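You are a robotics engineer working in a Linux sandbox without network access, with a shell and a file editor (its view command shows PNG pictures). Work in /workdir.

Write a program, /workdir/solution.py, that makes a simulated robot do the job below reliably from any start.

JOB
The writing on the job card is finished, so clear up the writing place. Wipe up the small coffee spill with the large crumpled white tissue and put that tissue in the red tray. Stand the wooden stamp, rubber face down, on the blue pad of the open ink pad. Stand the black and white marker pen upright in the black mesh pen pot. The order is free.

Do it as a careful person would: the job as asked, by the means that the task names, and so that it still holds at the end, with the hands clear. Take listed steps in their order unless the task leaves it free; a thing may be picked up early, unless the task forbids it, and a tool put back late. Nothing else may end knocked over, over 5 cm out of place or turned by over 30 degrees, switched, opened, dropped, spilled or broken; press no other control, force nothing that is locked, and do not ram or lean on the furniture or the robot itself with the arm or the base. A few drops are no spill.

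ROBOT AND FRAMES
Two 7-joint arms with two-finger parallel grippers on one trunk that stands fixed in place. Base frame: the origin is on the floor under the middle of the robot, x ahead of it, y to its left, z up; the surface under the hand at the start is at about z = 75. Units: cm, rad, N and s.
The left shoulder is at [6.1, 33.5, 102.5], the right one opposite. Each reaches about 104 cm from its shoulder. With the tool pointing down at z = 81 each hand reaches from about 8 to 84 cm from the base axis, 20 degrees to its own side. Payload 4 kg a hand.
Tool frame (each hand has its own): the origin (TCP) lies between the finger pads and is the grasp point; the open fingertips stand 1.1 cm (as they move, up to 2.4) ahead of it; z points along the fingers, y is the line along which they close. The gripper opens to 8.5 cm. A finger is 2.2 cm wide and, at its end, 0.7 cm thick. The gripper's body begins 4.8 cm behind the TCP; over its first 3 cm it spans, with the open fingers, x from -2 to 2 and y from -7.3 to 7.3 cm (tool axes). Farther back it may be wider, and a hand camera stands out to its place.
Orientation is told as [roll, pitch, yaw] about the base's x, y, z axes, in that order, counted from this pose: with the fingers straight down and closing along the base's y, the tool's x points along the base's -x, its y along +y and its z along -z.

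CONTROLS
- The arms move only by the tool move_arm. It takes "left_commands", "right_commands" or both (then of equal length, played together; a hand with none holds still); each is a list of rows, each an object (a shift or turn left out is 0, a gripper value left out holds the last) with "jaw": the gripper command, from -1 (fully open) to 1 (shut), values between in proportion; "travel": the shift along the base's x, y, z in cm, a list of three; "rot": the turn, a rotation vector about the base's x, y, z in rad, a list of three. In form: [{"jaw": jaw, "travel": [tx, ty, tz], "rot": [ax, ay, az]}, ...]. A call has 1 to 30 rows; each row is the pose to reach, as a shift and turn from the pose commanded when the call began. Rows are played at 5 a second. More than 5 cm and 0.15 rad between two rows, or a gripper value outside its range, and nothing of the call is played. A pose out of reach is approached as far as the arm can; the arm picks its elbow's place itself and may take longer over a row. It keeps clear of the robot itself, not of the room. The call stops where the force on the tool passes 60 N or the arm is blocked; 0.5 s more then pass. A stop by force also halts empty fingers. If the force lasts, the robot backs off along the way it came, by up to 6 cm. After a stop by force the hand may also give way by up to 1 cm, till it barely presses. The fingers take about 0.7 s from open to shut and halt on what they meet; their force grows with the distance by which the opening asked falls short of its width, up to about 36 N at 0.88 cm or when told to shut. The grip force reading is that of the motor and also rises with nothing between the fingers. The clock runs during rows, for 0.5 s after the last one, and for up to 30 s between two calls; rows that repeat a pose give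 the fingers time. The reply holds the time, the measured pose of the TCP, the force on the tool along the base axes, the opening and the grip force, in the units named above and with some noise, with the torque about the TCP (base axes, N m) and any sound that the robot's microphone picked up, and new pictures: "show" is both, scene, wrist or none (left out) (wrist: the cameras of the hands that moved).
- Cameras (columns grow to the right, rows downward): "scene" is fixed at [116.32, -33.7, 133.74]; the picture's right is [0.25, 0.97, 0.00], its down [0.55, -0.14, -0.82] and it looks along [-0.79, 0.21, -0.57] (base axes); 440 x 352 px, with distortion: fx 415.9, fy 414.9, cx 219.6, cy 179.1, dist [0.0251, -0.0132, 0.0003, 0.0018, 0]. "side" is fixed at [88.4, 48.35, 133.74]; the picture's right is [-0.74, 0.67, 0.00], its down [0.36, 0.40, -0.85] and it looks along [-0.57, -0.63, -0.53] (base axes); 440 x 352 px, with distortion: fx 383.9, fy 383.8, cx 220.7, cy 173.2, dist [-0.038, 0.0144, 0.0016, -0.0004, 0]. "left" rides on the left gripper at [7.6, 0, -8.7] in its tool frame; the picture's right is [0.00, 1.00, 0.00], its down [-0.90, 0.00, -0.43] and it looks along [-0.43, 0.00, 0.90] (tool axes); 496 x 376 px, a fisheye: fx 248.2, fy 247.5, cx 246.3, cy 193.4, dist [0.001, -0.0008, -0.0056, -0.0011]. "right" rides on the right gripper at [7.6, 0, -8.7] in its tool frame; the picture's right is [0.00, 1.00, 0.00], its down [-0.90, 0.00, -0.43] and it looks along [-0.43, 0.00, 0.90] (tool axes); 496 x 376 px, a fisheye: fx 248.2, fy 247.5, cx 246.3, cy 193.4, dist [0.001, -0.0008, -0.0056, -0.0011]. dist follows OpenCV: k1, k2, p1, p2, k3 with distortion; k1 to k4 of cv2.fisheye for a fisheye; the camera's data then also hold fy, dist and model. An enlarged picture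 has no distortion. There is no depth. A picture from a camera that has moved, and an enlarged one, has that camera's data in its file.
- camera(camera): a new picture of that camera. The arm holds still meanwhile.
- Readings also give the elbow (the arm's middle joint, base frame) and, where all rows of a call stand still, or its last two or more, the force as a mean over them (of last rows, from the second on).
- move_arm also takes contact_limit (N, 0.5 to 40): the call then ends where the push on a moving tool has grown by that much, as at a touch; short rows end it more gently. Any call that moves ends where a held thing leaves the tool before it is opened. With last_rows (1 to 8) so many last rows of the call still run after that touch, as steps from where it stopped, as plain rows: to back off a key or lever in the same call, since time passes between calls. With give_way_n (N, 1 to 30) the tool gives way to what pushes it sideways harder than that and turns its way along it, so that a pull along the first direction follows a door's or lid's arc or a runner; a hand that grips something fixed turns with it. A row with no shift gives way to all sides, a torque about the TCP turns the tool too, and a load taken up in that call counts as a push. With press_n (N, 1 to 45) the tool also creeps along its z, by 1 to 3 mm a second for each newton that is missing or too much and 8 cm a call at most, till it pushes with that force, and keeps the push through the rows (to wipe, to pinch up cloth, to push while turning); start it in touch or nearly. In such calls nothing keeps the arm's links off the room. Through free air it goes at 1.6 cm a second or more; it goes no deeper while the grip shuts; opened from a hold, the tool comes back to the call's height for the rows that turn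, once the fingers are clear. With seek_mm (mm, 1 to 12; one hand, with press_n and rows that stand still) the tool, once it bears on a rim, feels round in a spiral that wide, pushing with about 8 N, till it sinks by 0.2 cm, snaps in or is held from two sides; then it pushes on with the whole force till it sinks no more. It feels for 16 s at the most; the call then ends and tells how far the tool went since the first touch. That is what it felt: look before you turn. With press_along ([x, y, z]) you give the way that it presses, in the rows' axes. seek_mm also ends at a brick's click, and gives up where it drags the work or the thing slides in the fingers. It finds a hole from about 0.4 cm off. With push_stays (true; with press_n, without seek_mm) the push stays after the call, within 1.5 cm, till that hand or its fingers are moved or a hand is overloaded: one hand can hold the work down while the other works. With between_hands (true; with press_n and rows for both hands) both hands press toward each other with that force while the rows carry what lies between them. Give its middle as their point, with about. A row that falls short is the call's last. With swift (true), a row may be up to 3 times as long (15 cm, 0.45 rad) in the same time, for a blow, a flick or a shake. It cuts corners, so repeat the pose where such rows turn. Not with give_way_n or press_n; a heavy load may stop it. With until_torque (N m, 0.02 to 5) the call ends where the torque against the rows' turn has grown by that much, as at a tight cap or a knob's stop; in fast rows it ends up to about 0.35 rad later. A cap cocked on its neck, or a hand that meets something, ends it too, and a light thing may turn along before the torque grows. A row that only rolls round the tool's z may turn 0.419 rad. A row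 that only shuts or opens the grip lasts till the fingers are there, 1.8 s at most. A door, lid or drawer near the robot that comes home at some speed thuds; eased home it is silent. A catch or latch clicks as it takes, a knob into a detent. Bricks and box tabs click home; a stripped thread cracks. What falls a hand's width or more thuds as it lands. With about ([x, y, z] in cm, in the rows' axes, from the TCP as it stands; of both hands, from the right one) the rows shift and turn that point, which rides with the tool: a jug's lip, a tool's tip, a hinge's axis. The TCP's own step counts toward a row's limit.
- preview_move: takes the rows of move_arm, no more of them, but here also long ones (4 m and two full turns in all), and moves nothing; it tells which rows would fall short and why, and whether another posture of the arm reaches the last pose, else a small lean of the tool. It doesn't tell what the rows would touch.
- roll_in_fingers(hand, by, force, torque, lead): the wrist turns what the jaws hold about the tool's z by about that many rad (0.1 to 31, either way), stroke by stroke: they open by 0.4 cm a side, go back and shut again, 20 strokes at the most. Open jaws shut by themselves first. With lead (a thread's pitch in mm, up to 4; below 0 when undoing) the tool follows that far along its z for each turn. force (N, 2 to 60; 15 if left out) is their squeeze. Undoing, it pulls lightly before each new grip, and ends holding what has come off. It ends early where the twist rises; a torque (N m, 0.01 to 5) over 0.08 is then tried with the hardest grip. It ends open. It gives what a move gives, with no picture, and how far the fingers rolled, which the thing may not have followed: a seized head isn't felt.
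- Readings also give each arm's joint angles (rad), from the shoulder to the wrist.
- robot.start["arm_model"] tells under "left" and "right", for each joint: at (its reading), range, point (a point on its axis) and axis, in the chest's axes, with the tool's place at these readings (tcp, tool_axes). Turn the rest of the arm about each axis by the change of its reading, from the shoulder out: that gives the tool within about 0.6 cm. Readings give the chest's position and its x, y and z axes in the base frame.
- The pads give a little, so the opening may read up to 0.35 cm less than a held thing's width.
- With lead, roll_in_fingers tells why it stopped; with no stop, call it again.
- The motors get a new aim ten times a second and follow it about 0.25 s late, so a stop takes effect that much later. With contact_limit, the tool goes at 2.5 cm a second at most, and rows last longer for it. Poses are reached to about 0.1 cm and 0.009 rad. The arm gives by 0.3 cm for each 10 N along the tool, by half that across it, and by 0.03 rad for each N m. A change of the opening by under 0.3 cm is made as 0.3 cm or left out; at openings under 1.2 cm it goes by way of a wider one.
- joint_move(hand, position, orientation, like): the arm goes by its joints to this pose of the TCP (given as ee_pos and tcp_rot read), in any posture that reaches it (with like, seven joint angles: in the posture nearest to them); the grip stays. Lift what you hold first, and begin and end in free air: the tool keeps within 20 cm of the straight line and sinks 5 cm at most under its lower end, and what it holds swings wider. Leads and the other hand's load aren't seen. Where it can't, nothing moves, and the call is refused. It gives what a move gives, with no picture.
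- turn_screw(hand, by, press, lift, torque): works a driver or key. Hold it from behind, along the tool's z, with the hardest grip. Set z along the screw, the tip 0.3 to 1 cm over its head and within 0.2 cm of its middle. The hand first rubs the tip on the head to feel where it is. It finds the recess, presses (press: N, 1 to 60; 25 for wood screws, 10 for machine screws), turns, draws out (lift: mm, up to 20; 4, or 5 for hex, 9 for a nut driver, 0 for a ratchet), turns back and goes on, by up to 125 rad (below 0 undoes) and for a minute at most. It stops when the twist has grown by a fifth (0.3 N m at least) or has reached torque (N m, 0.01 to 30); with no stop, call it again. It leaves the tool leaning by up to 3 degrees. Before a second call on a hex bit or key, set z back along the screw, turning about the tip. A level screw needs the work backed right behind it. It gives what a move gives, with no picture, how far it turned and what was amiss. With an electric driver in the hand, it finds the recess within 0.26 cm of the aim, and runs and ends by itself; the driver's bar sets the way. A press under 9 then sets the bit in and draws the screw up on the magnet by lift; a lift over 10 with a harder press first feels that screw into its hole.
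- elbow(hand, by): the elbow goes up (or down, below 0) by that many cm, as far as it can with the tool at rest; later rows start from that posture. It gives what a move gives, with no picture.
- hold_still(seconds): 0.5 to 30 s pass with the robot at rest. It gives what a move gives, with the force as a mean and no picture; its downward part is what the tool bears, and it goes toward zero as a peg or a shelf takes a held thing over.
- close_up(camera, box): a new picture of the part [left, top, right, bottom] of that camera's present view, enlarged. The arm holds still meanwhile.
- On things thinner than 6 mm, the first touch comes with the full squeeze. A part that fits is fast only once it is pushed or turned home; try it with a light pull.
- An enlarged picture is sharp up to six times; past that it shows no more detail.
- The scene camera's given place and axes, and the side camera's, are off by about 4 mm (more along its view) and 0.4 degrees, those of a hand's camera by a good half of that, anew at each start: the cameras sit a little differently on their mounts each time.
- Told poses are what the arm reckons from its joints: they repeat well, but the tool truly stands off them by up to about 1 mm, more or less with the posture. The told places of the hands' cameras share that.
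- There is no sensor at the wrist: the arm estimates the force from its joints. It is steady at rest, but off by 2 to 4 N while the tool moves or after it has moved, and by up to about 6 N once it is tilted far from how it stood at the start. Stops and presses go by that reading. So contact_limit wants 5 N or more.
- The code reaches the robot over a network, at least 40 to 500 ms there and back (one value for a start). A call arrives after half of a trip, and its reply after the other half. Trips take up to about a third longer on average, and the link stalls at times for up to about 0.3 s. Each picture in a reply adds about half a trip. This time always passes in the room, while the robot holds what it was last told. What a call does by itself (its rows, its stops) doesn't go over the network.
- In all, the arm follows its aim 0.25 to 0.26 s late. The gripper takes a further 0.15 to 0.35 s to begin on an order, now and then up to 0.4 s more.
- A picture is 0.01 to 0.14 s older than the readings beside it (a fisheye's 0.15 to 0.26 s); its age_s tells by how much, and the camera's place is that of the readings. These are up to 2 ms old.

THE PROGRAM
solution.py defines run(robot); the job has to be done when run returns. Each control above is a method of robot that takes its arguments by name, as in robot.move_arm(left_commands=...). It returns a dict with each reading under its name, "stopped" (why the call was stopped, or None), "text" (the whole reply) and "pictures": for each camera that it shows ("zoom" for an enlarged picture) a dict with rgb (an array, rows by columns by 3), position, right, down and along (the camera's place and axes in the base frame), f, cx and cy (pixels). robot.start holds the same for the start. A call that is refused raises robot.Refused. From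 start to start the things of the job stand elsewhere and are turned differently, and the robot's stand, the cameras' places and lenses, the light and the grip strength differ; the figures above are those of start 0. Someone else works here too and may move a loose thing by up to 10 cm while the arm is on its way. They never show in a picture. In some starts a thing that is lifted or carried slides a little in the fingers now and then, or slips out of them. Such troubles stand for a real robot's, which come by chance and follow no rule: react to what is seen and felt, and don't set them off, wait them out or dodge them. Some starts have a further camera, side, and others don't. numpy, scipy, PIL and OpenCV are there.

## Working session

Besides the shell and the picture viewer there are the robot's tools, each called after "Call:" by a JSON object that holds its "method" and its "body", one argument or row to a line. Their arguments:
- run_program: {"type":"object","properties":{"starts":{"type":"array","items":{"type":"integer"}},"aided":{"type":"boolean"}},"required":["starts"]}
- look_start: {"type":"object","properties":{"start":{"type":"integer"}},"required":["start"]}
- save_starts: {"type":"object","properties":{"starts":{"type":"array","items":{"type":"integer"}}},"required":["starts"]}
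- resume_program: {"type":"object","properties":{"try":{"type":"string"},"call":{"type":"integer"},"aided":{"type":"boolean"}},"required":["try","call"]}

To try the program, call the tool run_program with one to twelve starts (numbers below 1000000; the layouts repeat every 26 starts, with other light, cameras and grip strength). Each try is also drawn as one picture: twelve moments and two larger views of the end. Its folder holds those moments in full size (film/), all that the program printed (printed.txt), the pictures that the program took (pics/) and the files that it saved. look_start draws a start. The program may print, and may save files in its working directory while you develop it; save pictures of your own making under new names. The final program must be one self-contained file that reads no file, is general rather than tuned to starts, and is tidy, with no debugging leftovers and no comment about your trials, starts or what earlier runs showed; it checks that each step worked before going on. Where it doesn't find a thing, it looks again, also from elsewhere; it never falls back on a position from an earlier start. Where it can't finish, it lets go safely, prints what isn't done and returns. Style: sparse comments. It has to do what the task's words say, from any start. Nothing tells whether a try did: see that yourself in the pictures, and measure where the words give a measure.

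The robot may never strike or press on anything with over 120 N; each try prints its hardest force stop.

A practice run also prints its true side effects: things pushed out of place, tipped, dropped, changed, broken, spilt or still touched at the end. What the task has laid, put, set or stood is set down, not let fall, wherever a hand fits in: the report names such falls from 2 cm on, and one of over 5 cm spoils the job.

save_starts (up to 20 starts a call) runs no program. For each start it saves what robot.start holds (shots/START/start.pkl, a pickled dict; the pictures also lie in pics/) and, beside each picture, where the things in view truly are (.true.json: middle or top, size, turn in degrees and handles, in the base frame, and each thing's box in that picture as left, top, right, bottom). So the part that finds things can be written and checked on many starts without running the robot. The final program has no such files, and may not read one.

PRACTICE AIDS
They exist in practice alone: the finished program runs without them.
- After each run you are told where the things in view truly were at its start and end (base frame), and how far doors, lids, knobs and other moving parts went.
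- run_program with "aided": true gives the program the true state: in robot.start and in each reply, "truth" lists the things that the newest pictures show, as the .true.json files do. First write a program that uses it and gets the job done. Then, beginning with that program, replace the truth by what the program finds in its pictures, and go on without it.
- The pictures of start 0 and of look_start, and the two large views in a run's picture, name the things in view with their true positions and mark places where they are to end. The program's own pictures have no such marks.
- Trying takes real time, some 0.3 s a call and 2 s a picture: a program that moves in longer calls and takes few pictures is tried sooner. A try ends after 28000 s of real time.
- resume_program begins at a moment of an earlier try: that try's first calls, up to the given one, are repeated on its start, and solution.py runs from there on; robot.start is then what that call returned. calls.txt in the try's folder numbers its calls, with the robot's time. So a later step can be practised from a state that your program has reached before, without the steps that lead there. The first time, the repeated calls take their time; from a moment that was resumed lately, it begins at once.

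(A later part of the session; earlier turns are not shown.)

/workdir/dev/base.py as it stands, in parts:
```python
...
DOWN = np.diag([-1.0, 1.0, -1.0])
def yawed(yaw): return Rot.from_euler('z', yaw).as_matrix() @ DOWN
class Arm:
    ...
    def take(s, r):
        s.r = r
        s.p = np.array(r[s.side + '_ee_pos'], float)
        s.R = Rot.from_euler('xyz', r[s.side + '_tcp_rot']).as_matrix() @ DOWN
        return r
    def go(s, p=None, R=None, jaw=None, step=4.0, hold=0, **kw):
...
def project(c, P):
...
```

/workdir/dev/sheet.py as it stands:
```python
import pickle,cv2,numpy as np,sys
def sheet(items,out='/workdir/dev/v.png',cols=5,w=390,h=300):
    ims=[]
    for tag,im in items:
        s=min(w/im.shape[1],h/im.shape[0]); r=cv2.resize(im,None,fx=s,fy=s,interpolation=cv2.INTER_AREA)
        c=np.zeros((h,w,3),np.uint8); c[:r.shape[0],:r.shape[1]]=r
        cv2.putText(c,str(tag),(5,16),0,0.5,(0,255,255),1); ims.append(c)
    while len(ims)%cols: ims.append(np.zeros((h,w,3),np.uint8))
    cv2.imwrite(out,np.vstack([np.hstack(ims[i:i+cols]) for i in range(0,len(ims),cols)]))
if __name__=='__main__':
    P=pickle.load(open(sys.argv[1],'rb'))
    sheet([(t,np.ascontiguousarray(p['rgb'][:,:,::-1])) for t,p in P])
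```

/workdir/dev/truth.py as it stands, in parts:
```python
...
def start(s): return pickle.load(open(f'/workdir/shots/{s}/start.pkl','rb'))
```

View /workdir/dev/v.png

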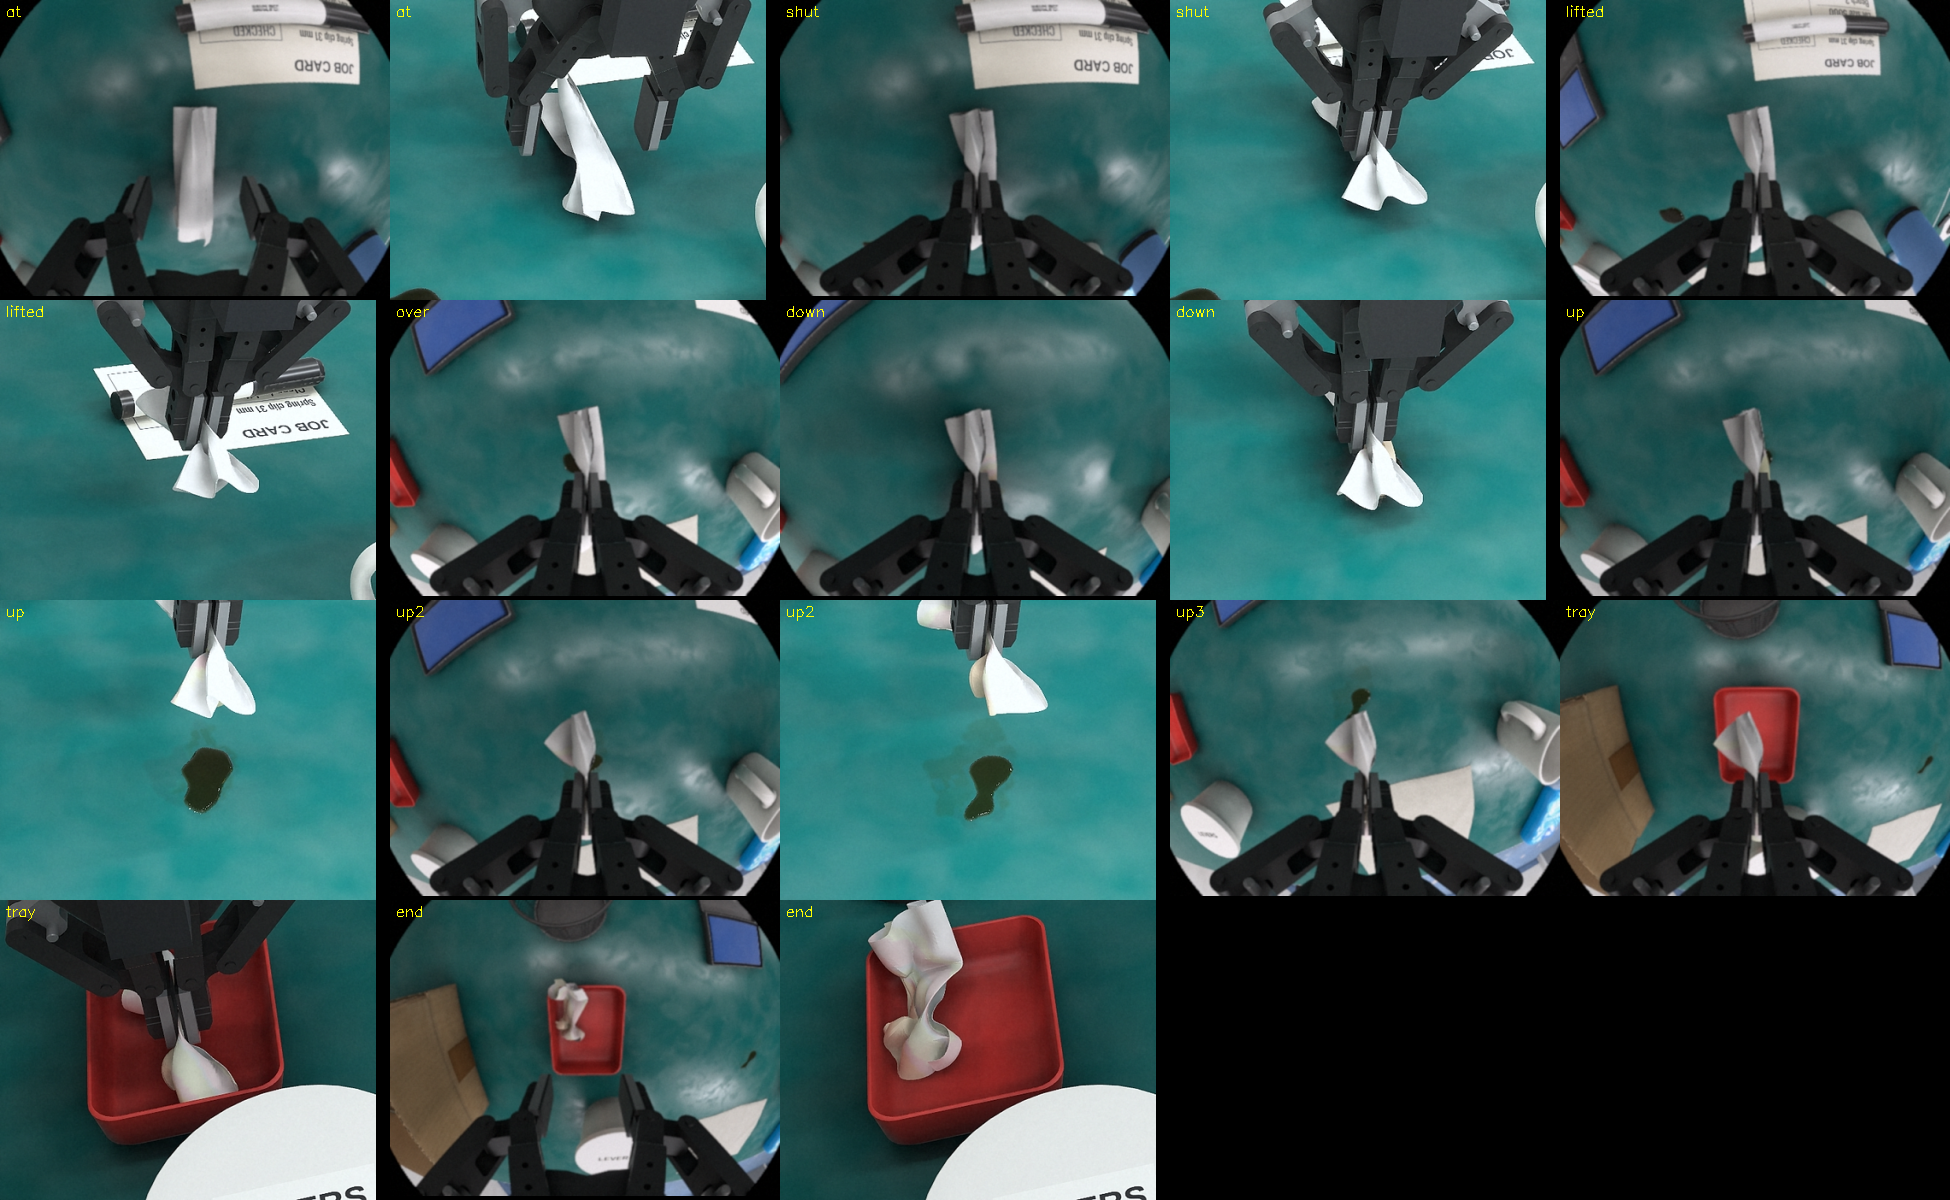

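```bash
cd /workdir; cat dev/base.py > dev/head.py; cat >> dev/head.py <<'E'
def J(w): return float(np.clip(1 - 2 * w / 8.5, -1, 1))
def tilted(yaw, a):
    return Rot.from_euler('z', yaw).as_matrix() @ Rot.from_euler('y', a).as_matrix() @ DOWN
def setup(robot):
    global L, A, T, pics, RB
    RB = robot
    L, A = Arm(robot, 'left'), Arm(robot, 'right')
    T = {}
    for t in robot.start['truth']: T.setdefault(t['name'] + ('' if 'centre' in t else '_top'), t)
    pics = []
def tr(r, name):
    for t in r['truth']:
        if t['name'] == name and 'centre' in t: print('   ', {k: v for k, v in t.items() if k not in ('name', 'own_corners', 'box')})
def snap(tag, name='large crumpled tissue'):
    r = RB.camera(camera='right'); pics.append((tag, r['pictures']['right'])); tr(r, name)
def zoom(tag, c, h=40, cam='scene'):
    p = RB.start['pictures'][cam]; u, v = project(p, c)
    pics.append((tag, RB.close_up(camera=cam, box=[int(u - h), int(v - h), int(u + h), int(v + h)])['pictures']['zoom']))
def path(pts, **kw):
    rows = [dict(travel=(np.array(p) - A.p).tolist()) for p in pts]
    r = A.take(RB.move_arm(right_commands=rows, **kw))
    print('path', np.round(A.p, 2), r['right_contact_force'], r['stopped'], r['clock'])
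def done(): pickle.dump(pics, open('explore.pkl', 'wb'))
E
cat dev/head.py > solution.py; cat >> solution.py <<'E'
def run(robot):
    setup(robot)
    L.go([38, 40, 112])
    c = np.array(T['large crumpled tissue']['centre'])
    yaw = np.radians(-11.5)
    s = np.array([66.3, -9.0, 75])
    zoom('before', s, 36)
    A.go([c[0], c[1], 90], yawed(yaw), jaw=J(6))
    A.go([c[0], c[1], 78.2], step=2)
    A.go(jaw=1, hold=4)
    A.go([c[0], c[1], 84], step=2)
    A.go([s[0], s[1], 84])
    A.go([s[0], s[1], 77.0], step=0.5, contact_limit=5)
    z = A.p[2] - 0.1
    def look(tag):
        A.go([s[0], s[1], 85]); zoom(tag, s, 36); A.go([s[0], s[1], z], step=2)
    look('touch')
    robot.hold_still(seconds=10); look('10s')
    robot.hold_still(seconds=20); look('30s')
    for k in range(3):
        path([[s[0] + 3 * np.sin(t), s[1], z] for t in np.linspace(0, 2 * np.pi, 31)[1:]]); look('x stroke')
    for k in range(6):
        path([[s[0] + 2 * np.sin(t), s[1] + 2 * np.cos(t), z] for t in np.linspace(0, 4 * np.pi, 31)[1:]]); look('circles')
    A.go([s[0], s[1], 85]); zoom('tissue', s + [0, 0, 8], 40); snap('end')
    done()
E
```

```text
(no output)
```

Call:
{"method": "run_program", "body": {
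  "starts": [0],
  "aided": true
}}

```text
start 0: the program ran to its end; ended at 154 s after 58 calls; force stops 0; side effects: used tissue is still touched; picture: runs/005_start0/film.png
truly, at the start (base frame, cm): large crumpled tissue middle [60.1, 3.2, 76.3], its own corners [[65.7, 2.7, 77.1], [62.2, 1.9, 75.4], [55.2, 4.5, 75.0], [54.9, 4.6, 77.1]], 29% lying open; reject tray top [64.0, -39.2, 75.4], turned 0.0 degrees; rubber stamp middle [37.5, 11.5, 78.9], turned 76.0 degrees; ink pad top [50.3, -18.5, 76.4], turned 100.0 degrees; marker pen middle [50.0, 11.0, 75.9], turned 90.0 degrees; pen pot top [49.4, -41.0, 75.4], turned 133.0 degrees; job card middle [50.0, 11.0, 75.0], turned -94.0 degrees; pen pot middle [49.4, -41.0, 79.9], turned 133.0 degrees; flask cup middle [79.0, 25.0, 98.2], turned 90.0 degrees; ink pad middle [46.7, -19.1, 75.8], turned 100.0 degrees; mug middle [74.0, 11.0, 79.7], turned -130.0 degrees; vacuum flask middle [79.0, 25.0, 87.6], turned 90.0 degrees; red reject tray middle [64.0, -39.2, 76.4], turned 0.0 degrees; packing carton right flap middle [67.3, -56.3, 86.3], turned to 5.0 degrees (shut -90.0, open 60.0); white tub lid middle [80.0, -35.0, 82.9], turned 90.0 degrees; white parts tub middle [80.0, -35.0, 79.0], turned 90.0 degrees
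truly, at the end (base frame, cm): large crumpled tissue middle [66.3, -9.2, 83.0], its own corners [[68.2, -10.2, 82.6], [67.3, -9.7, 82.4], [65.5, -8.2, 82.4], [62.3, -9.3, 83.5]], 9% lying open; reject tray top [64.0, -39.2, 75.4], turned 0.0 degrees; rubber stamp middle [37.5, 11.5, 78.9], turned 76.0 degrees; ink pad top [50.3, -18.5, 76.4], turned 100.0 degrees; marker pen middle [50.0, 11.0, 75.9], turned 90.0 degrees; pen pot top [49.4, -41.0, 75.4], turned 133.0 degrees; ink pad middle [46.7, -19.1, 75.8], turned 100.0 degrees; mug middle [74.0, 11.0, 79.7], turned -130.0 degrees; job card middle [50.0, 11.0, 75.0], turned -94.0 degrees; wiping cloth middle [91.8, -4.8, 75.1], its own corners [[104.3, -14.6, 75.1], [101.8, 7.1, 75.1], [80.0, 4.6, 75.1], [82.5, -17.0, 75.1]], 100% lying open; white tub lid middle [80.0, -35.0, 82.9], turned 90.0 degrees; white parts tub middle [80.0, -35.0, 79.0], turned 90.0 degrees; red reject tray middle [64.0, -39.2, 76.4], turned 0.0 degrees; vacuum flask middle [79.0, 25.0, 87.6], turned 90.0 degrees; pen pot middle [49.4, -41.0, 79.9], turned 133.0 degrees; flask cup middle [79.0, 25.0, 98.2], turned 90.0 degrees
truly, parts that move: packing carton right flap turns from -90 (shut) to 60 (open) degrees: 5 at the start, 5 to 5 on the way, 5 at the end
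197] F [1.0, 0.9, -0.3] w 0.19 35.4 q [0.072, 1.161, -0.974, 0.876, 0.873, 1.428, 2.175] None
right [66.35 -9.04 77.54] [0.002, -0.004, -0.199] F [-0.7, 2.6, 2.9] w 0.16 35.8 q [0.056, 1.246, -0.951, 0.955, 0.93, 1.299, 2.124] None
path [66.2  -6.98 77.55] [-1.3, 1.4, 1.2] None 97.4
right [66.41 -9.   84.95] [0.002, -0.002, -0.199] F [1.0, 1.4, 0.6] w 0.16 36.3 q [0.07, 1.157, -0.974, 0.881, 0.871, 1.426, 2.173] None
right [66.3  -9.03 77.59] [0.002, -0.004, -0.199] F [-0.4, 1.7, -1.0] w 0.16 36.1 q [0.058, 1.244, -0.948, 0.956, 0.927, 1.297, 2.126] None
path [66.08 -6.96 77.54] [-2.5, 2.0, 3.6] None 107.6
right [66.48 -8.94 84.97] [0.002, -0.002, -0.197] F [1.4, 1.3, -0.7] w 0.16 35.8 q [0.068, 1.166, -1.0, 0.876, 0.895, 1.438, 2.166] None
right [66.39 -9.07 77.52] [0.002, -0.004, -0.199] F [0.8, 0.7, 3.2] w 0.16 35.6 q [0.056, 1.246, -0.949, 0.955, 0.929, 1.299, 2.128] None
path [66.21 -7.02 77.53] [0.0, 1.3, 1.2] None 117.8
right [66.27 -8.95 85.01] [0.002, -0.002, -0.199] F [0.7, 1.7, 0.4] w 0.16 36.1 q [0.07, 1.155, -0.977, 0.887, 0.873, 1.426, 2.168] None
right [66.35 -9.07 77.53] [0.002, -0.004, -0.199] F [1.5, 0.6, 2.8] w 0.16 35.7 q [0.056, 1.248, -0.951, 0.955, 0.93, 1.299, 2.126] None
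path [66.2  -6.94 77.53] [-0.5, 1.6, 2.2] None 128.1
right [66.4  -9.   84.99] [0.002, -0.002, -0.199] F [1.1, 1.9, -0.3] w 0.16 35.9 q [0.072, 1.157, -0.972, 0.88, 0.869, 1.426, 2.173] None
right [66.35 -9.07 77.53] [0.002, -0.002, -0.199] F [0.8, 1.7, 1.6] w 0.16 36.0 q [0.056, 1.246, -0.949, 0.955, 0.927, 1.299, 2.128] None
path [66.2  -6.97 77.54] [-0.6, 1.2, 1.2] None 138.3
right [66.29 -9.01 85.  ] [0.002, -0.002, -0.199] F [-0.2, 0.6, 0.0] w 0.19 35.8 q [0.068, 1.155, -0.976, 0.887, 0.873, 1.424, 2.169] None
right [66.41 -9.04 77.53] [0.002, -0.002, -0.199] F [0.5, 1.4, 0.0] w 0.19 35.0 q [0.058, 1.25, -0.953, 0.951, 0.93, 1.3, 2.128] None
path [66.23 -6.94 77.53] [0.3, 1.4, 1.6] None 148.5
right [66.36 -8.97 84.96] [0.002, -0.002, -0.199] F [1.1, 2.0, 0.7] w 0.19 35.8 q [0.072, 1.157, -0.974, 0.883, 0.871, 1.426, 2.171] None
right [66.3  -9.07 77.57] [0.002, -0.004, -0.199] F [0.2, 2.6, -0.5] w 0.19 36.0 q [0.056, 1.246, -0.951, 0.956, 0.929, 1.299, 2.126] None
right [66.25 -8.97 85.  ] [0.004, -0.002, -0.197] F [-0.2, 1.5, 0.0] w 0.19 35.8 q [0.07, 1.154, -0.972, 0.888, 0.869, 1.422, 2.169] None
    {'centre': [66.3, -9.2, 83.0], 'corners': [[62.2, -9.6, 83.0], [68.2, -10.5, 82.9], [68.9, -8.9, 83.0], [63.5, -7.6, 83.3]], 'top_z': 84.8, 'lies_open': 0.09}
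```

```bash
cd /workdir; d=$(ls -d runs/* | tail -1); grep path $d/printed.txt; python3 dev/sheet.py $d/explore.pkl
```

```text
path [66.06 -8.98 77.54] [-2.0, 1.8, 4.1] None 67.1
path [66.23 -9.01 77.56] [-0.4, 1.2, 1.8] None 77.1
path [66.07 -8.98 77.55] [-4.1, 0.7, 3.9] None 87.2
path [66.2  -6.98 77.55] [-1.3, 1.4, 1.2] None 97.4
path [66.08 -6.96 77.54] [-2.5, 2.0, 3.6] None 107.6
path [66.21 -7.02 77.53] [0.0, 1.3, 1.2] None 117.8
path [66.2  -6.94 77.53] [-0.5, 1.6, 2.2] None 128.1
path [66.2  -6.97 77.54] [-0.6, 1.2, 1.2] None 138.3
path [66.23 -6.94 77.53] [0.3, 1.4, 1.6] None 148.5
```

View /workdir/dev/v.png

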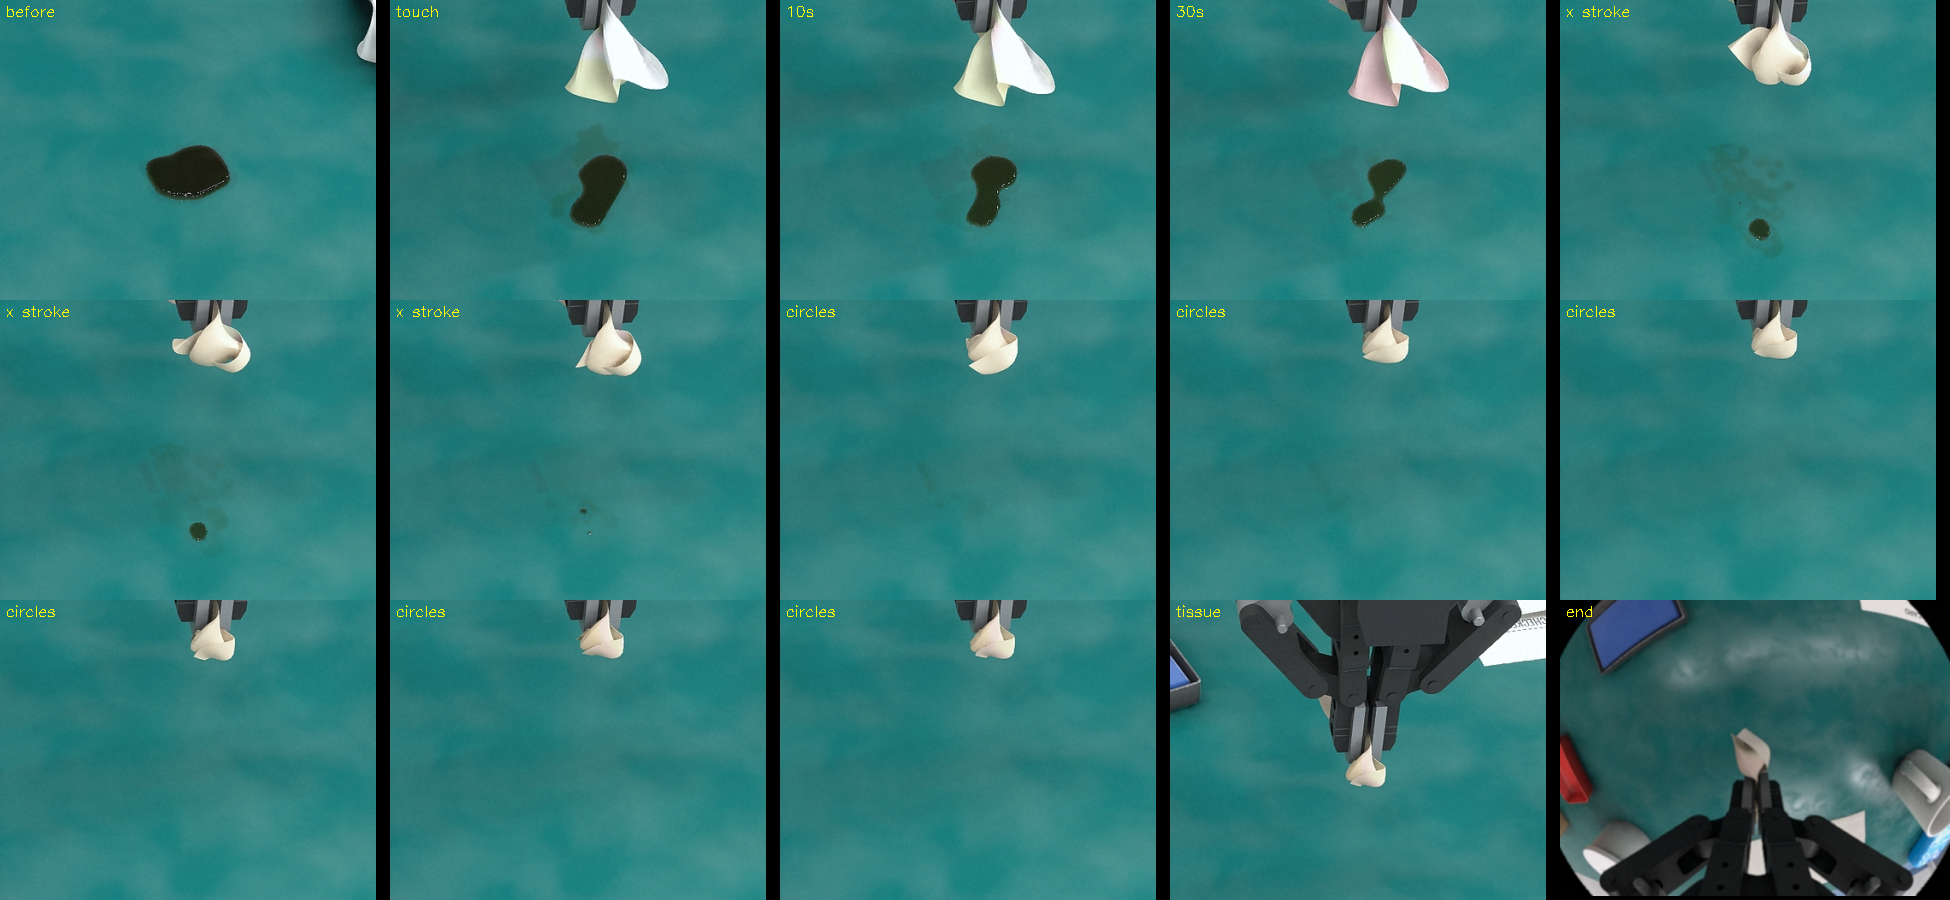

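```bash
cd /workdir; cat dev/head.py > solution.py; cat >> solution.py <<'E'
def run(robot):
    setup(robot)
    L.go([38, 40, 112])
    c = np.array(T['rubber stamp']['centre']); sy = np.radians(T['rubber stamp']['yaw'])
    p = np.array(T['ink pad_top']['top']); py = np.radians(T['ink pad_top']['yaw'])
    zoom('stamp', c, 22); zoom('stamp', c, 26, 'side')
    yaw = sy - np.pi / 2
    A.go([c[0], c[1], 92], yawed(yaw), jaw=J(7))
    A.go([c[0], c[1], 81.5], step=2); snap('at', 'rubber stamp')
    A.go(jaw=1, hold=4); zoom('held', c + [0, 0, 5], 50, 'side')
    A.go([c[0], c[1], 86], step=2); snap('lifted', 'rubber stamp')
    A.go([p[0], p[1], 86], yawed(py - np.pi / 2)); snap('over', 'rubber stamp')
    A.go([p[0], p[1], 82], step=0.4, contact_limit=5); snap('down', 'rubber stamp')
    A.go(jaw=J(7), hold=4)
    A.go([p[0], p[1], 94], step=2); snap('left', 'rubber stamp')
    c = np.array(T['marker pen']['centre']); u = np.array([0, 1, 0.]); a = np.radians(45)
    R = tilted(-np.pi / 2, a); print(R)
    g = c - u * (6.75 - 2.6 + 0.92) + [0, 0, 1.8]
    print(robot.preview_move(right_commands=[dict(travel=(g - A.p).tolist(), rot=Rot.from_matrix(R @ A.R.T).as_rotvec().tolist())])['text'])
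    A.go(g + [0, 0, 12], R, jaw=J(4.2)); snap('above', 'marker pen')
    A.go(g, step=2); snap('at', 'marker pen')
    A.go(jaw=1, hold=4); zoom('held', c + [0, -6, 5], 70)
    A.go(g + [0, 0, 14], step=2); snap('lifted', 'marker pen')
    p = np.array(T['pen pot_top']['top']); h = -np.pi / 4
    R2 = tilted(h, a - np.pi / 2)
    tip = R.T @ (c + 6.75 * u - g)
    A.go(p + [0, 0, 12.5] - R2 @ tip, R2); snap('over', 'marker pen'); zoom('over', p + [0, 0, 14], 100)
    A.go(p + [0, 0, 1.5] - R2 @ tip, step=2); zoom('in', p + [0, 0, 10], 80)
    A.go(p + [0, 0, -1] - R2 @ tip, step=0.3, contact_limit=5); snap('down', 'marker pen')
    A.go(jaw=J(4), hold=4); snap('open', 'marker pen')
    A.go(A.p - 7 * R2[:, 2], step=2); snap('back', 'marker pen')
    A.go(A.p + [0, 0, 8], yawed(h)); snap('end', 'marker pen'); zoom('end', p + [0, 0, 8], 60)
    done()
E
```

```text
(no output)
```

Call:
{"method": "run_program", "body": {
  "starts": [0],
  "aided": true
}}

```text
start 0: the program crashed; ended at 47 s after 29 calls; force stops 0; side effects: marker is still touched; picture: runs/006_start0/film.png
truly, at the start (base frame, cm): large crumpled tissue middle [60.1, 3.2, 76.3], its own corners [[65.7, 2.7, 77.1], [62.2, 1.9, 75.4], [55.2, 4.5, 75.0], [54.9, 4.6, 77.1]], 29% lying open; reject tray top [64.0, -39.2, 75.4], turned 0.0 degrees; rubber stamp middle [37.5, 11.5, 78.9], turned 76.0 degrees; ink pad top [50.3, -18.5, 76.4], turned 100.0 degrees; marker pen middle [50.0, 11.0, 75.9], turned 90.0 degrees; pen pot top [49.4, -41.0, 75.4], turned 133.0 degrees; job card middle [50.0, 11.0, 75.0], turned -94.0 degrees; pen pot middle [49.4, -41.0, 79.9], turned 133.0 degrees; flask cup middle [79.0, 25.0, 98.2], turned 90.0 degrees; ink pad middle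 [46.7, -19.1, 75.8], turned 100.0 degrees; mug middle [74.0, 11.0, 79.7], turned -130.0 degrees; vacuum flask middle [79.0, 25.0, 87.6], turned 90.0 degrees; red reject tray middle [64.0, -39.2, 76.4], turned 0.0 degrees; packing carton right flap middle [67.3, -56.3, 86.3], turned to 5.0 degrees (shut -90.0, open 60.0); white tub lid middle [80.0, -35.0, 82.9], turned 90.0 degrees; white parts tub middle [80.0, -35.0, 79.0], turned 90.0 degrees
truly, at the end (base frame, cm): large crumpled tissue middle [60.1, 3.2, 76.3], its own corners [[65.7, 2.7, 77.1], [62.2, 1.9, 75.4], [55.2, 4.5, 75.0], [54.9, 4.6, 77.1]], 29% lying open; reject tray top [64.0, -39.2, 75.4], turned 0.0 degrees; rubber stamp middle [50.4, -18.5, 80.3], turned 100.0 degrees; ink pad top [50.3, -18.5, 76.4], turned 100.0 degrees; marker pen middle [49.9, -41.2, 94.6], turned -46.0 degrees; pen pot top [49.4, -41.0, 75.4], turned 133.0 degrees; pen pot middle [49.4, -41.0, 79.9], turned 133.0 degrees; red reject tray middle [64.0, -39.2, 76.4], turned 0.0 degrees; packing carton right flap middle [67.3, -56.3, 86.3], turned to 5.0 degrees (shut -90.0, open 60.0); ink pad middle [46.7, -19.1, 75.8], turned 100.0 degrees; packing carton back flap middle [57.5, -70.5, 86.8], turned to 4.0 degrees (shut -90.0, open 60.0); white tub lid middle [80.0, -35.0, 82.9], turned 90.0 degrees; white parts tub middle [80.0, -35.0, 79.0], turned 90.0 degrees; packing carton middle [68.0, -70.0, 78.1], turned 93.0 degrees; packing carton front flap middle [78.7, -69.4, 86.7], turned to 6.0 degrees (shut -90.0, open 60.0); clear clip base middle [64.2, 46.0, 75.6], turned -3.0 degrees
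truly, parts that move: packing carton right flap turns from -90 (shut) to 60 (open) degrees: 5 at the start, 5 to 5 on the way, 5 at the end; packing carton back flap turns from -90 (shut) to 60 (open) degrees: 4 at the start, 4 to 4 on the way, 4 at the end; packing carton front flap turns from -90 (shut) to 60 (open) degrees: 6 at the start, 6 to 6 on the way, 6 at the end
w 7.07 0.0 q [-0.358, 0.801, -1.232, 1.58, 0.771, 1.318, 2.339] None
    {'centre': [50.4, -18.5, 80.3], 'size': [6.0, 3.2, 7.8], 'yaw': 100.0, 'tilt': 0, 'foot_top_z': [76.4, 84.2]}
[[-1.57009246e-16  1.00000000e+00 -1.57009246e-16]
 [ 7.07106781e-01  2.22044605e-16  7.07106781e-01]
 [ 7.07106781e-01  0.00000000e+00 -7.07106781e-01]]
every row is in reach
right [50.07  5.95 89.69] [-0.01, 0.782, -1.574] F [-0.2, 2.0, 0.0] w 4.16 0.1 q [-0.209, 0.96, -1.014, 1.705, 0.131, 0.433, 1.073] None
    {'centre': [50.0, 11.0, 75.9], 'size': [13.5, 2.0, 1.8], 'yaw': 90.0, 'tilt': 0, 'foot_top_z': [75.0, 76.8]}
right [50.01  5.96 77.77] [-0.007, 0.784, -1.576] F [-1.4, 2.5, 1.4] w 4.16 0.1 q [-0.161, 1.18, -0.904, 1.744, 0.225, 0.22, 1.15] None
    {'centre': [50.0, 11.0, 75.9], 'size': [13.5, 2.0, 1.8], 'yaw': 90.0, 'tilt': 0, 'foot_top_z': [75.0, 76.8]}
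right [50.    5.97 77.76] [-0.007, 0.784, -1.576] F [-1.5, 2.6, 1.4] w 1.68 36.1 q [-0.161, 1.18, -0.904, 1.744, 0.225, 0.22, 1.15] None
right [49.87  5.89 91.59] [-0.007, 0.784, -1.576] F [0.3, 0.8, -0.2] w 1.68 36.3 q [-0.223, 0.927, -1.04, 1.703, 0.131, 0.457, 1.045] None
    {'centre': [50.0, 10.9, 89.7], 'size': [13.5, 2.0, 1.8], 'yaw': 91.0, 'tilt': 2, 'foot_top_z': [88.5, 90.8]}
right [ 48.21 -39.75  99.82] [0.0, -0.789, -0.785] F [1.3, 5.2, 0.9] w 1.68 35.9 q [-0.237, 0.197, -0.632, 2.204, 1.251, 0.878, 1.079] None
    {'centre': [49.9, -41.3, 94.6], 'size': [13.5, 2.0, 1.8], 'yaw': -47.0, 'tilt': 96, 'foot_top_z': [87.8, 101.4]}
Traceback (most recent call last):
  File "solution.py", line 85, in run
    A.go(p + [0, 0, 12.5] - R2 @ tip, R2); snap('over', 'marker pen'); zoom('over', p + [0, 0, 14], 100)
                                                                       ~~~~^^^^^^^^^^^^^^^^^^^^^^^^^^^^^
  File "solution.py", line 53, in zoom
    pics.append((tag, RB.close_up(camera=cam, box=[int(u - h), int(v - h), int(u + h), int(v + h)])['pictures']['zoom']))
                      ~~~~~~~~~~~^^^^^^^^^^^^^^^^^^^^^^^^^^^^^^^^^^^^^^^^^^^^^^^^^^^^^^^^^^^^^^^^^^
Refused: -9 is not a number from 0 to 440
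```

```bash
cd /workdir; d=$(ls -d runs/* | tail -1); cut -c1-230 $d/printed.txt; python3 dev/sheet.py $d/explore.pkl
```

```text
left [ 37.97  39.89 112.06] [-0.001, -0.002, 0.0] F [-1.6, -0.4, -0.4] w 8.51 0.0 q [-1.398, 0.258, -1.48, 1.564, 0.257, 1.553, 3.06] None
right [37.56 11.33 91.96] [-0.002, 0.004, -0.243] F [0.0, 0.1, -0.8] w 7.04 0.1 q [0.473, 0.876, -1.0, 1.307, 0.724, 1.335, 1.438] None
right [37.41 11.59 81.56] [-0.002, 0.002, -0.243] F [-0.5, 0.8, 0.2] w 7.04 0.0 q [0.494, 1.004, -0.922, 1.426, 0.834, 1.131, 1.349] None
    {'centre': [37.5, 11.5, 78.9], 'size': [6.0, 3.2, 7.8], 'yaw': 76.0, 'tilt': 0, 'foot_top_z': [75.0, 82.8]}
right [37.46 11.63 81.57] [-0.002, 0.002, -0.243] F [-0.8, 0.8, 0.5] w 3.17 35.4 q [0.494, 1.004, -0.92, 1.422, 0.834, 1.131, 1.351] None
right [37.5  11.52 86.03] [-0.002, 0.002, -0.243] F [1.0, 3.4, -0.1] w 3.17 35.6 q [0.483, 0.944, -0.955, 1.384, 0.78, 1.213, 1.389] None
    {'centre': [37.6, 11.5, 83.4], 'size': [6.0, 3.2, 7.8], 'yaw': 76.0, 'tilt': 1, 'foot_top_z': [79.4, 87.3]}
right [ 50.27 -18.61  85.95] [-0.002, 0.002, 0.176] F [-1.4, 1.7, -0.5] w 3.17 35.3 q [-0.326, 0.911, -1.15, 1.688, 0.899, 1.171, 2.244] None
    {'centre': [50.3, -18.6, 83.3], 'size': [6.0, 3.2, 7.8], 'yaw': 100.0, 'tilt': 1, 'foot_top_z': [79.4, 87.3]}
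right [ 50.3  -18.44  82.94] [0.006, -0.002, 0.174] F [-0.9, 2.8, 1.8] w 3.17 35.7 q [-0.309, 0.948, -1.107, 1.721, 0.946, 1.103, 2.21] stopped in row 10 (right hand): the force on the tool changed by as much as was asked; the com
    {'centre': [50.4, -18.5, 80.3], 'size': [6.0, 3.2, 7.8], 'yaw': 100.0, 'tilt': 0, 'foot_top_z': [76.4, 84.2]}
right [ 50.3  -18.44  82.94] [0.006, -0.002, 0.174] F [-1.0, 3.0, 1.2] w 7.07 0.1 q [-0.311, 0.948, -1.107, 1.721, 0.946, 1.103, 2.21] None
right [ 50.29 -18.54  93.95] [0.006, -0.002, 0.174] F [0.8, 1.5, -0.3] w 7.07 0.0 q [-0.358, 0.801, -1.232, 1.58, 0.771, 1.318, 2.339] None
    {'centre': [50.4, -18.5, 80.3], 'size': [6.0, 3.2, 7.8], 'yaw': 100.0, 'tilt': 0, 'foot_top_z': [76.4, 84.2]}
[[-1.57009246e-16  1.00000000e+00 -1.57009246e-16]
 [ 7.07106781e-01  2.22044605e-16  7.07106781e-01]
 [ 7.07106781e-01  0.00000000e+00 -7.07106781e-01]]
every row is in reach
right [50.07  5.95 89.69] [-0.01, 0.782, -1.574] F [-0.2, 2.0, 0.0] w 4.16 0.1 q [-0.209, 0.96, -1.014, 1.705, 0.131, 0.433, 1.073] None
    {'centre': [50.0, 11.0, 75.9], 'size': [13.5, 2.0, 1.8], 'yaw': 90.0, 'tilt': 0, 'foot_top_z': [75.0, 76.8]}
right [50.01  5.96 77.77] [-0.007, 0.784, -1.576] F [-1.4, 2.5, 1.4] w 4.16 0.1 q [-0.161, 1.18, -0.904, 1.744, 0.225, 0.22, 1.15] None
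    {'centre': [50.0, 11.0, 75.9], 'size': [13.5, 2.0, 1.8], 'yaw': 90.0, 'tilt': 0, 'foot_top_z': [75.0, 76.8]}
right [50.    5.97 77.76] [-0.007, 0.784, -1.576] F [-1.5, 2.6, 1.4] w 1.68 36.1 q [-0.161, 1.18, -0.904, 1.744, 0.225, 0.22, 1.15] None
right [49.87  5.89 91.59] [-0.007, 0.784, -1.576] F [0.3, 0.8, -0.2] w 1.68 36.3 q [-0.223, 0.927, -1.04, 1.703, 0.131, 0.457, 1.045] None
    {'centre': [50.0, 10.9, 89.7], 'size': [13.5, 2.0, 1.8], 'yaw': 91.0, 'tilt': 2, 'foot_top_z': [88.5, 90.8]}
right [ 48.21 -39.75  99.82] [0.0, -0.789, -0.785] F [1.3, 5.2, 0.9] w 1.68 35.9 q [-0.237, 0.197, -0.632, 2.204, 1.251, 0.878, 1.079] None
    {'centre': [49.9, -41.3, 94.6], 'size': [13.5, 2.0, 1.8], 'yaw': -47.0, 'tilt': 96, 'foot_top_z': [87.8, 101.4]}
Traceback (most recent call last):
  File "solution.py", line 85, in run
    A.go(p + [0, 0, 12.5] - R2 @ tip, R2); snap('over', 'marker pen'); zoom('over', p + [0, 0, 14], 100)
                                                                       ~~~~^^^^^^^^^^^^^^^^^^^^^^^^^^^^^
  File "solution.py", line 53, in zoom
    pics.append((tag, RB.close_up(camera=cam, box=[int(u - h), int(v - h), int(u + h), int(v + h)])['pictures']['zoom']))
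                      ~~~~~~~~~~~^^^^^^^^^^^^^^^^^^^^^^^^^^^^^^^^^^^^^^^^^^^^^^^^^^^^^^^^^^^^^^^^^^
Refused: -9 is not a number from 0 to 440Traceback (most recent call last):
  File "/workdir/dev/sheet.py", line 11, in <module>
    P=pickle.load(open(sys.argv[1],'rb'))
                  ~~~~^^^^^^^^^^^^^^^^^^
FileNotFoundError: [Errno 2] No such file or directory: 'runs/006_start0/explore.pkl'
```

View /workdir/dev/v.png

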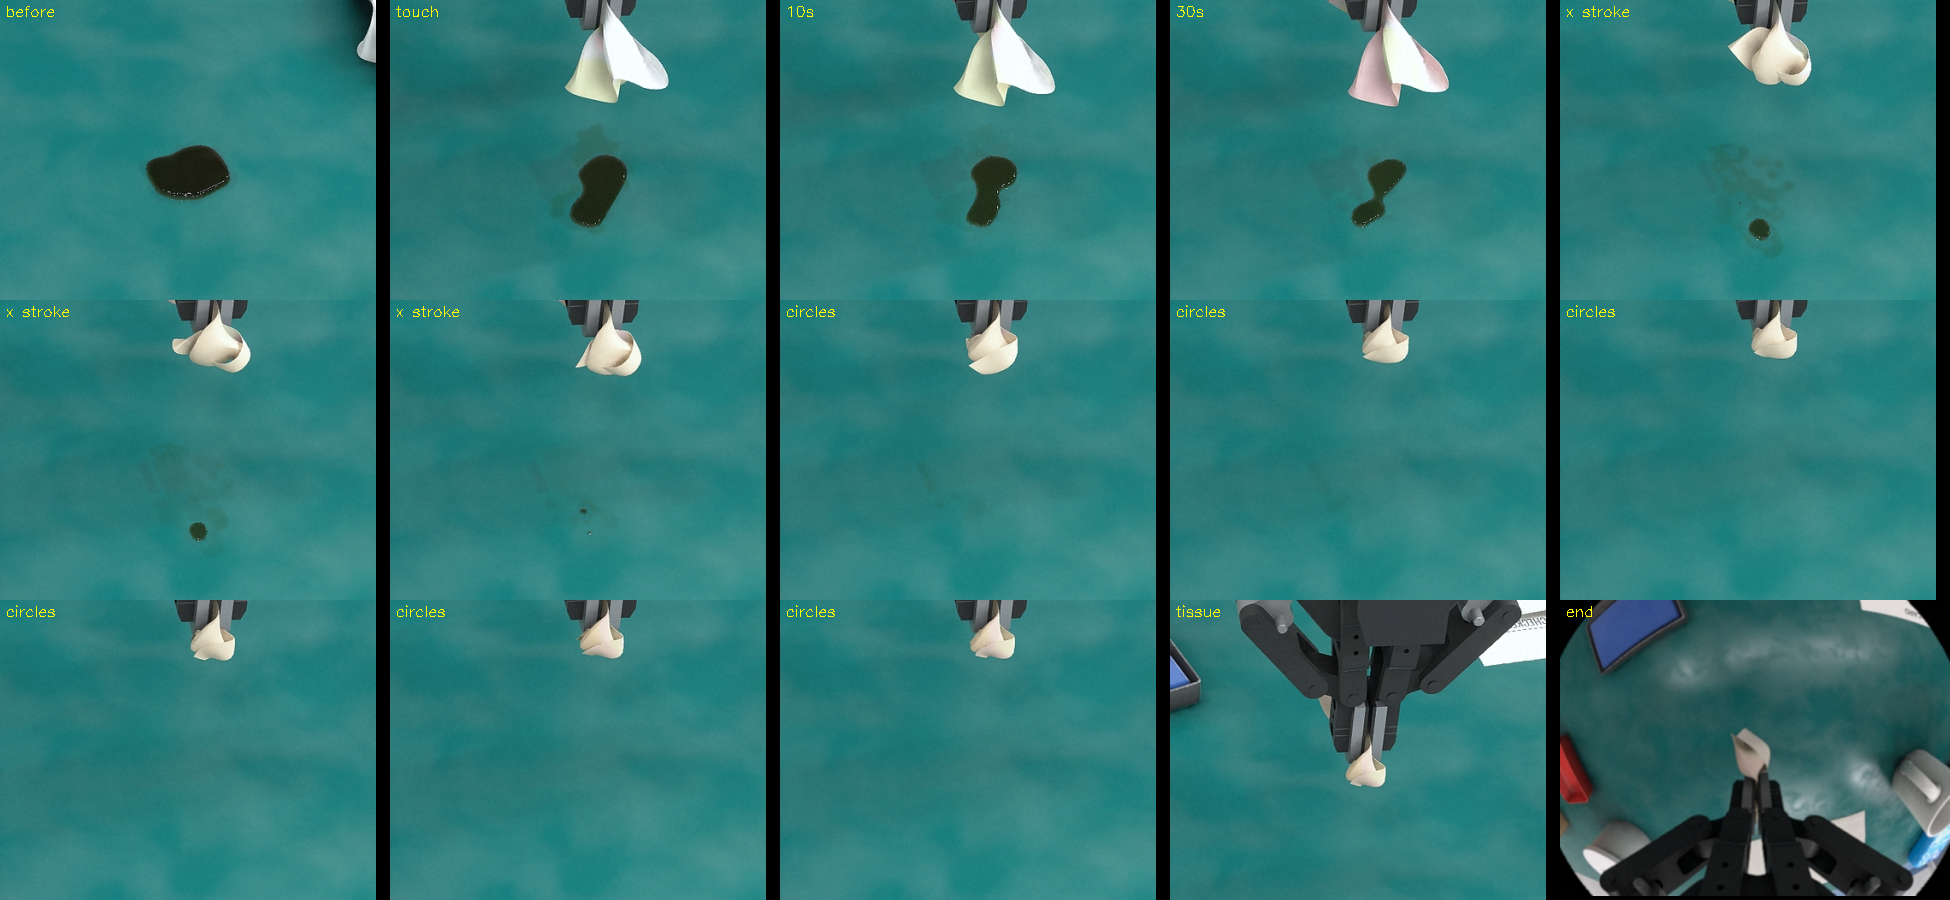

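```bash
cd /workdir; tail -4 runs/006_start0/calls.txt; python3 - <<'E'
s=open('/workdir/dev/head.py').read()
s=s.replace("u, v = project(p, c)\n","u, v = project(p, c); u = np.clip(u, h, 440 - h); v = np.clip(v, h, 352 - h)\n")
open('/workdir/dev/head.py','w').write(s)
E
cat dev/head.py > solution.py; cat >> solution.py <<'E'
def run(robot):
    setup(robot)
    a = np.radians(45); c = np.array([50, 11, 75.9]); u = np.array([0, 1, 0.])
    R = tilted(-np.pi / 2, a)
    g = c - u * (6.75 - 2.6 + 0.92) + [0, 0, 1.8]
    p = np.array([49.4, -41, 75.4]); h = -np.pi / 4
    R2 = tilted(h, a - np.pi / 2)
    tip = R.T @ (c + 6.75 * u - g)
    snap('over', 'marker pen'); zoom('over', p + [0, 0, 14], 100); zoom('over', p + [0, 0, 14], 70, 'side')
    A.go(p + [-0.7, 0.7, 1.5] - R2 @ tip, step=2); zoom('in', p + [0, 0, 10], 80); zoom('in', p + [0, 0, 14], 70, 'side')
    A.go(p + [-0.7, 0.7, -1] - R2 @ tip, step=0.3, contact_limit=5); snap('down', 'marker pen')
    A.go(jaw=J(4), hold=4); snap('open', 'marker pen')
    A.go(A.p - 7 * R2[:, 2], step=2); snap('back', 'marker pen')
    A.go(A.p + [0, 0, 8], yawed(h)); snap('end', 'marker pen'); zoom('end', p + [0, 0, 8], 60)
    done()
E
```

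```text
25 41.7 s move_arm
26 42.1 s camera
27 45.6 s move_arm
28 45.9 s camera
```

Call:
{"method": "resume_program", "body": {
  "try": "006_start0",
  "call": 28,
  "aided": true
}}

```text
start 0: the program crashed; ended at 47 s after 1 calls; force stops 0; side effects: marker is still touched; picture: runs/007_start0/film.png
truly, at the start (base frame, cm): large crumpled tissue middle [60.1, 3.2, 76.3], its own corners [[65.7, 2.7, 77.1], [62.2, 1.9, 75.4], [55.2, 4.5, 75.0], [54.9, 4.6, 77.1]], 29% lying open; reject tray top [64.0, -39.2, 75.4], turned 0.0 degrees; rubber stamp middle [37.5, 11.5, 78.9], turned 76.0 degrees; ink pad top [50.3, -18.5, 76.4], turned 100.0 degrees; marker pen middle [50.0, 11.0, 75.9], turned 90.0 degrees; pen pot top [49.4, -41.0, 75.4], turned 133.0 degrees; job card middle [50.0, 11.0, 75.0], turned -94.0 degrees; pen pot middle [49.4, -41.0, 79.9], turned 133.0 degrees; flask cup middle [79.0, 25.0, 98.2], turned 90.0 degrees; ink pad middle [46.7, -19.1, 75.8], turned 100.0 degrees; mug middle [74.0, 11.0, 79.7], turned -130.0 degrees; vacuum flask middle [79.0, 25.0, 87.6], turned 90.0 degrees; red reject tray middle [64.0, -39.2, 76.4], turned 0.0 degrees; packing carton right flap middle [67.3, -56.3, 86.3], turned to 5.0 degrees (shut -90.0, open 60.0); white tub lid middle [80.0, -35.0, 82.9], turned 90.0 degrees; white parts tub middle [80.0, -35.0, 79.0], turned 90.0 degrees
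truly, at the end (base frame, cm): large crumpled tissue middle [60.1, 3.2, 76.3], its own corners [[65.7, 2.7, 77.1], [62.2, 1.9, 75.4], [55.2, 4.5, 75.0], [54.9, 4.6, 77.1]], 29% lying open; reject tray top [64.0, -39.2, 75.4], turned 0.0 degrees; rubber stamp middle [50.4, -18.5, 80.3], turned 100.0 degrees; ink pad top [50.3, -18.5, 76.4], turned 100.0 degrees; marker pen middle [49.9, -41.2, 94.6], turned -46.0 degrees; pen pot top [49.4, -41.0, 75.4], turned 133.0 degrees; pen pot middle [49.4, -41.0, 79.9], turned 133.0 degrees; red reject tray middle [64.0, -39.2, 76.4], turned 0.0 degrees; packing carton right flap middle [67.3, -56.3, 86.3], turned to 5.0 degrees (shut -90.0, open 60.0); ink pad middle [46.7, -19.1, 75.8], turned 100.0 degrees; packing carton back flap middle [57.5, -70.5, 86.8], turned to 4.0 degrees (shut -90.0, open 60.0); white tub lid middle [80.0, -35.0, 82.9], turned 90.0 degrees; white parts tub middle [80.0, -35.0, 79.0], turned 90.0 degrees; packing carton middle [68.0, -70.0, 78.1], turned 93.0 degrees; packing carton front flap middle [78.7, -69.4, 86.7], turned to 6.0 degrees (shut -90.0, open 60.0); clear clip base middle [64.2, 46.0, 75.6], turned -3.0 degrees
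truly, parts that move: packing carton right flap turns from -90 (shut) to 60 (open) degrees: 5 at the start, 5 to 5 on the way, 5 at the end; packing carton back flap turns from -90 (shut) to 60 (open) degrees: 4 at the start, 4 to 4 on the way, 4 at the end; packing carton front flap turns from -90 (shut) to 60 (open) degrees: 6 at the start, 6 to 6 on the way, 6 at the end
    {'centre': [49.9, -41.2, 94.6], 'size': [13.5, 2.0, 1.8], 'yaw': -46.0, 'tilt': 96, 'foot_top_z': [87.8, 101.4]}
Traceback (most recent call last):
  File "solution.py", line 67, in run
    snap('over', 'marker pen'); zoom('over', p + [0, 0, 14], 100); zoom('over', p + [0, 0, 14], 70, 'side')
                                ~~~~^^^^^^^^^^^^^^^^^^^^^^^^^^^^^
  File "solution.py", line 52, in zoom
    p = RB.start['pictures'][cam]; u, v = project(p, c); u = np.clip(u, h, 440 - h); v = np.clip(v, h, 352 - h)
        ~~~~~~~~~~~~~~~~~~~~^^^^^
KeyError: 'scene'
```

```bash
cd /workdir; d=$(ls -d runs/* | tail -1); python3 - <<E
import sys,glob,cv2,pickle,numpy as np
sys.path.insert(0,'dev')
from sheet import sheet
fs=[f for f in sorted(glob.glob('runs/006_start0/pics/*.png')) if '/000' not in f]
it=[(f[-13:],cv2.imread(f)) for f in fs]
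it=[it[i] for i in (0,1,2,3,4,6,7,8,9,10,11) if i<len(it)][:10]
it+=[(t,np.ascontiguousarray(p['rgb'][:,:,::-1])) for t,p in pickle.load(open('$d/explore.pkl','rb'))]
sheet(it)
E
grep centre $d/printed.txt
```

```text
    {'centre': [49.9, -41.2, 94.6], 'size': [13.5, 2.0, 1.8], 'yaw': -46.0, 'tilt': 96, 'foot_top_z': [87.8, 101.4]}Traceback (most recent call last):
  File "<stdin>", line 7, in <module>
FileNotFoundError: [Errno 2] No such file or directory: 'runs/007_start0/explore.pkl'
```

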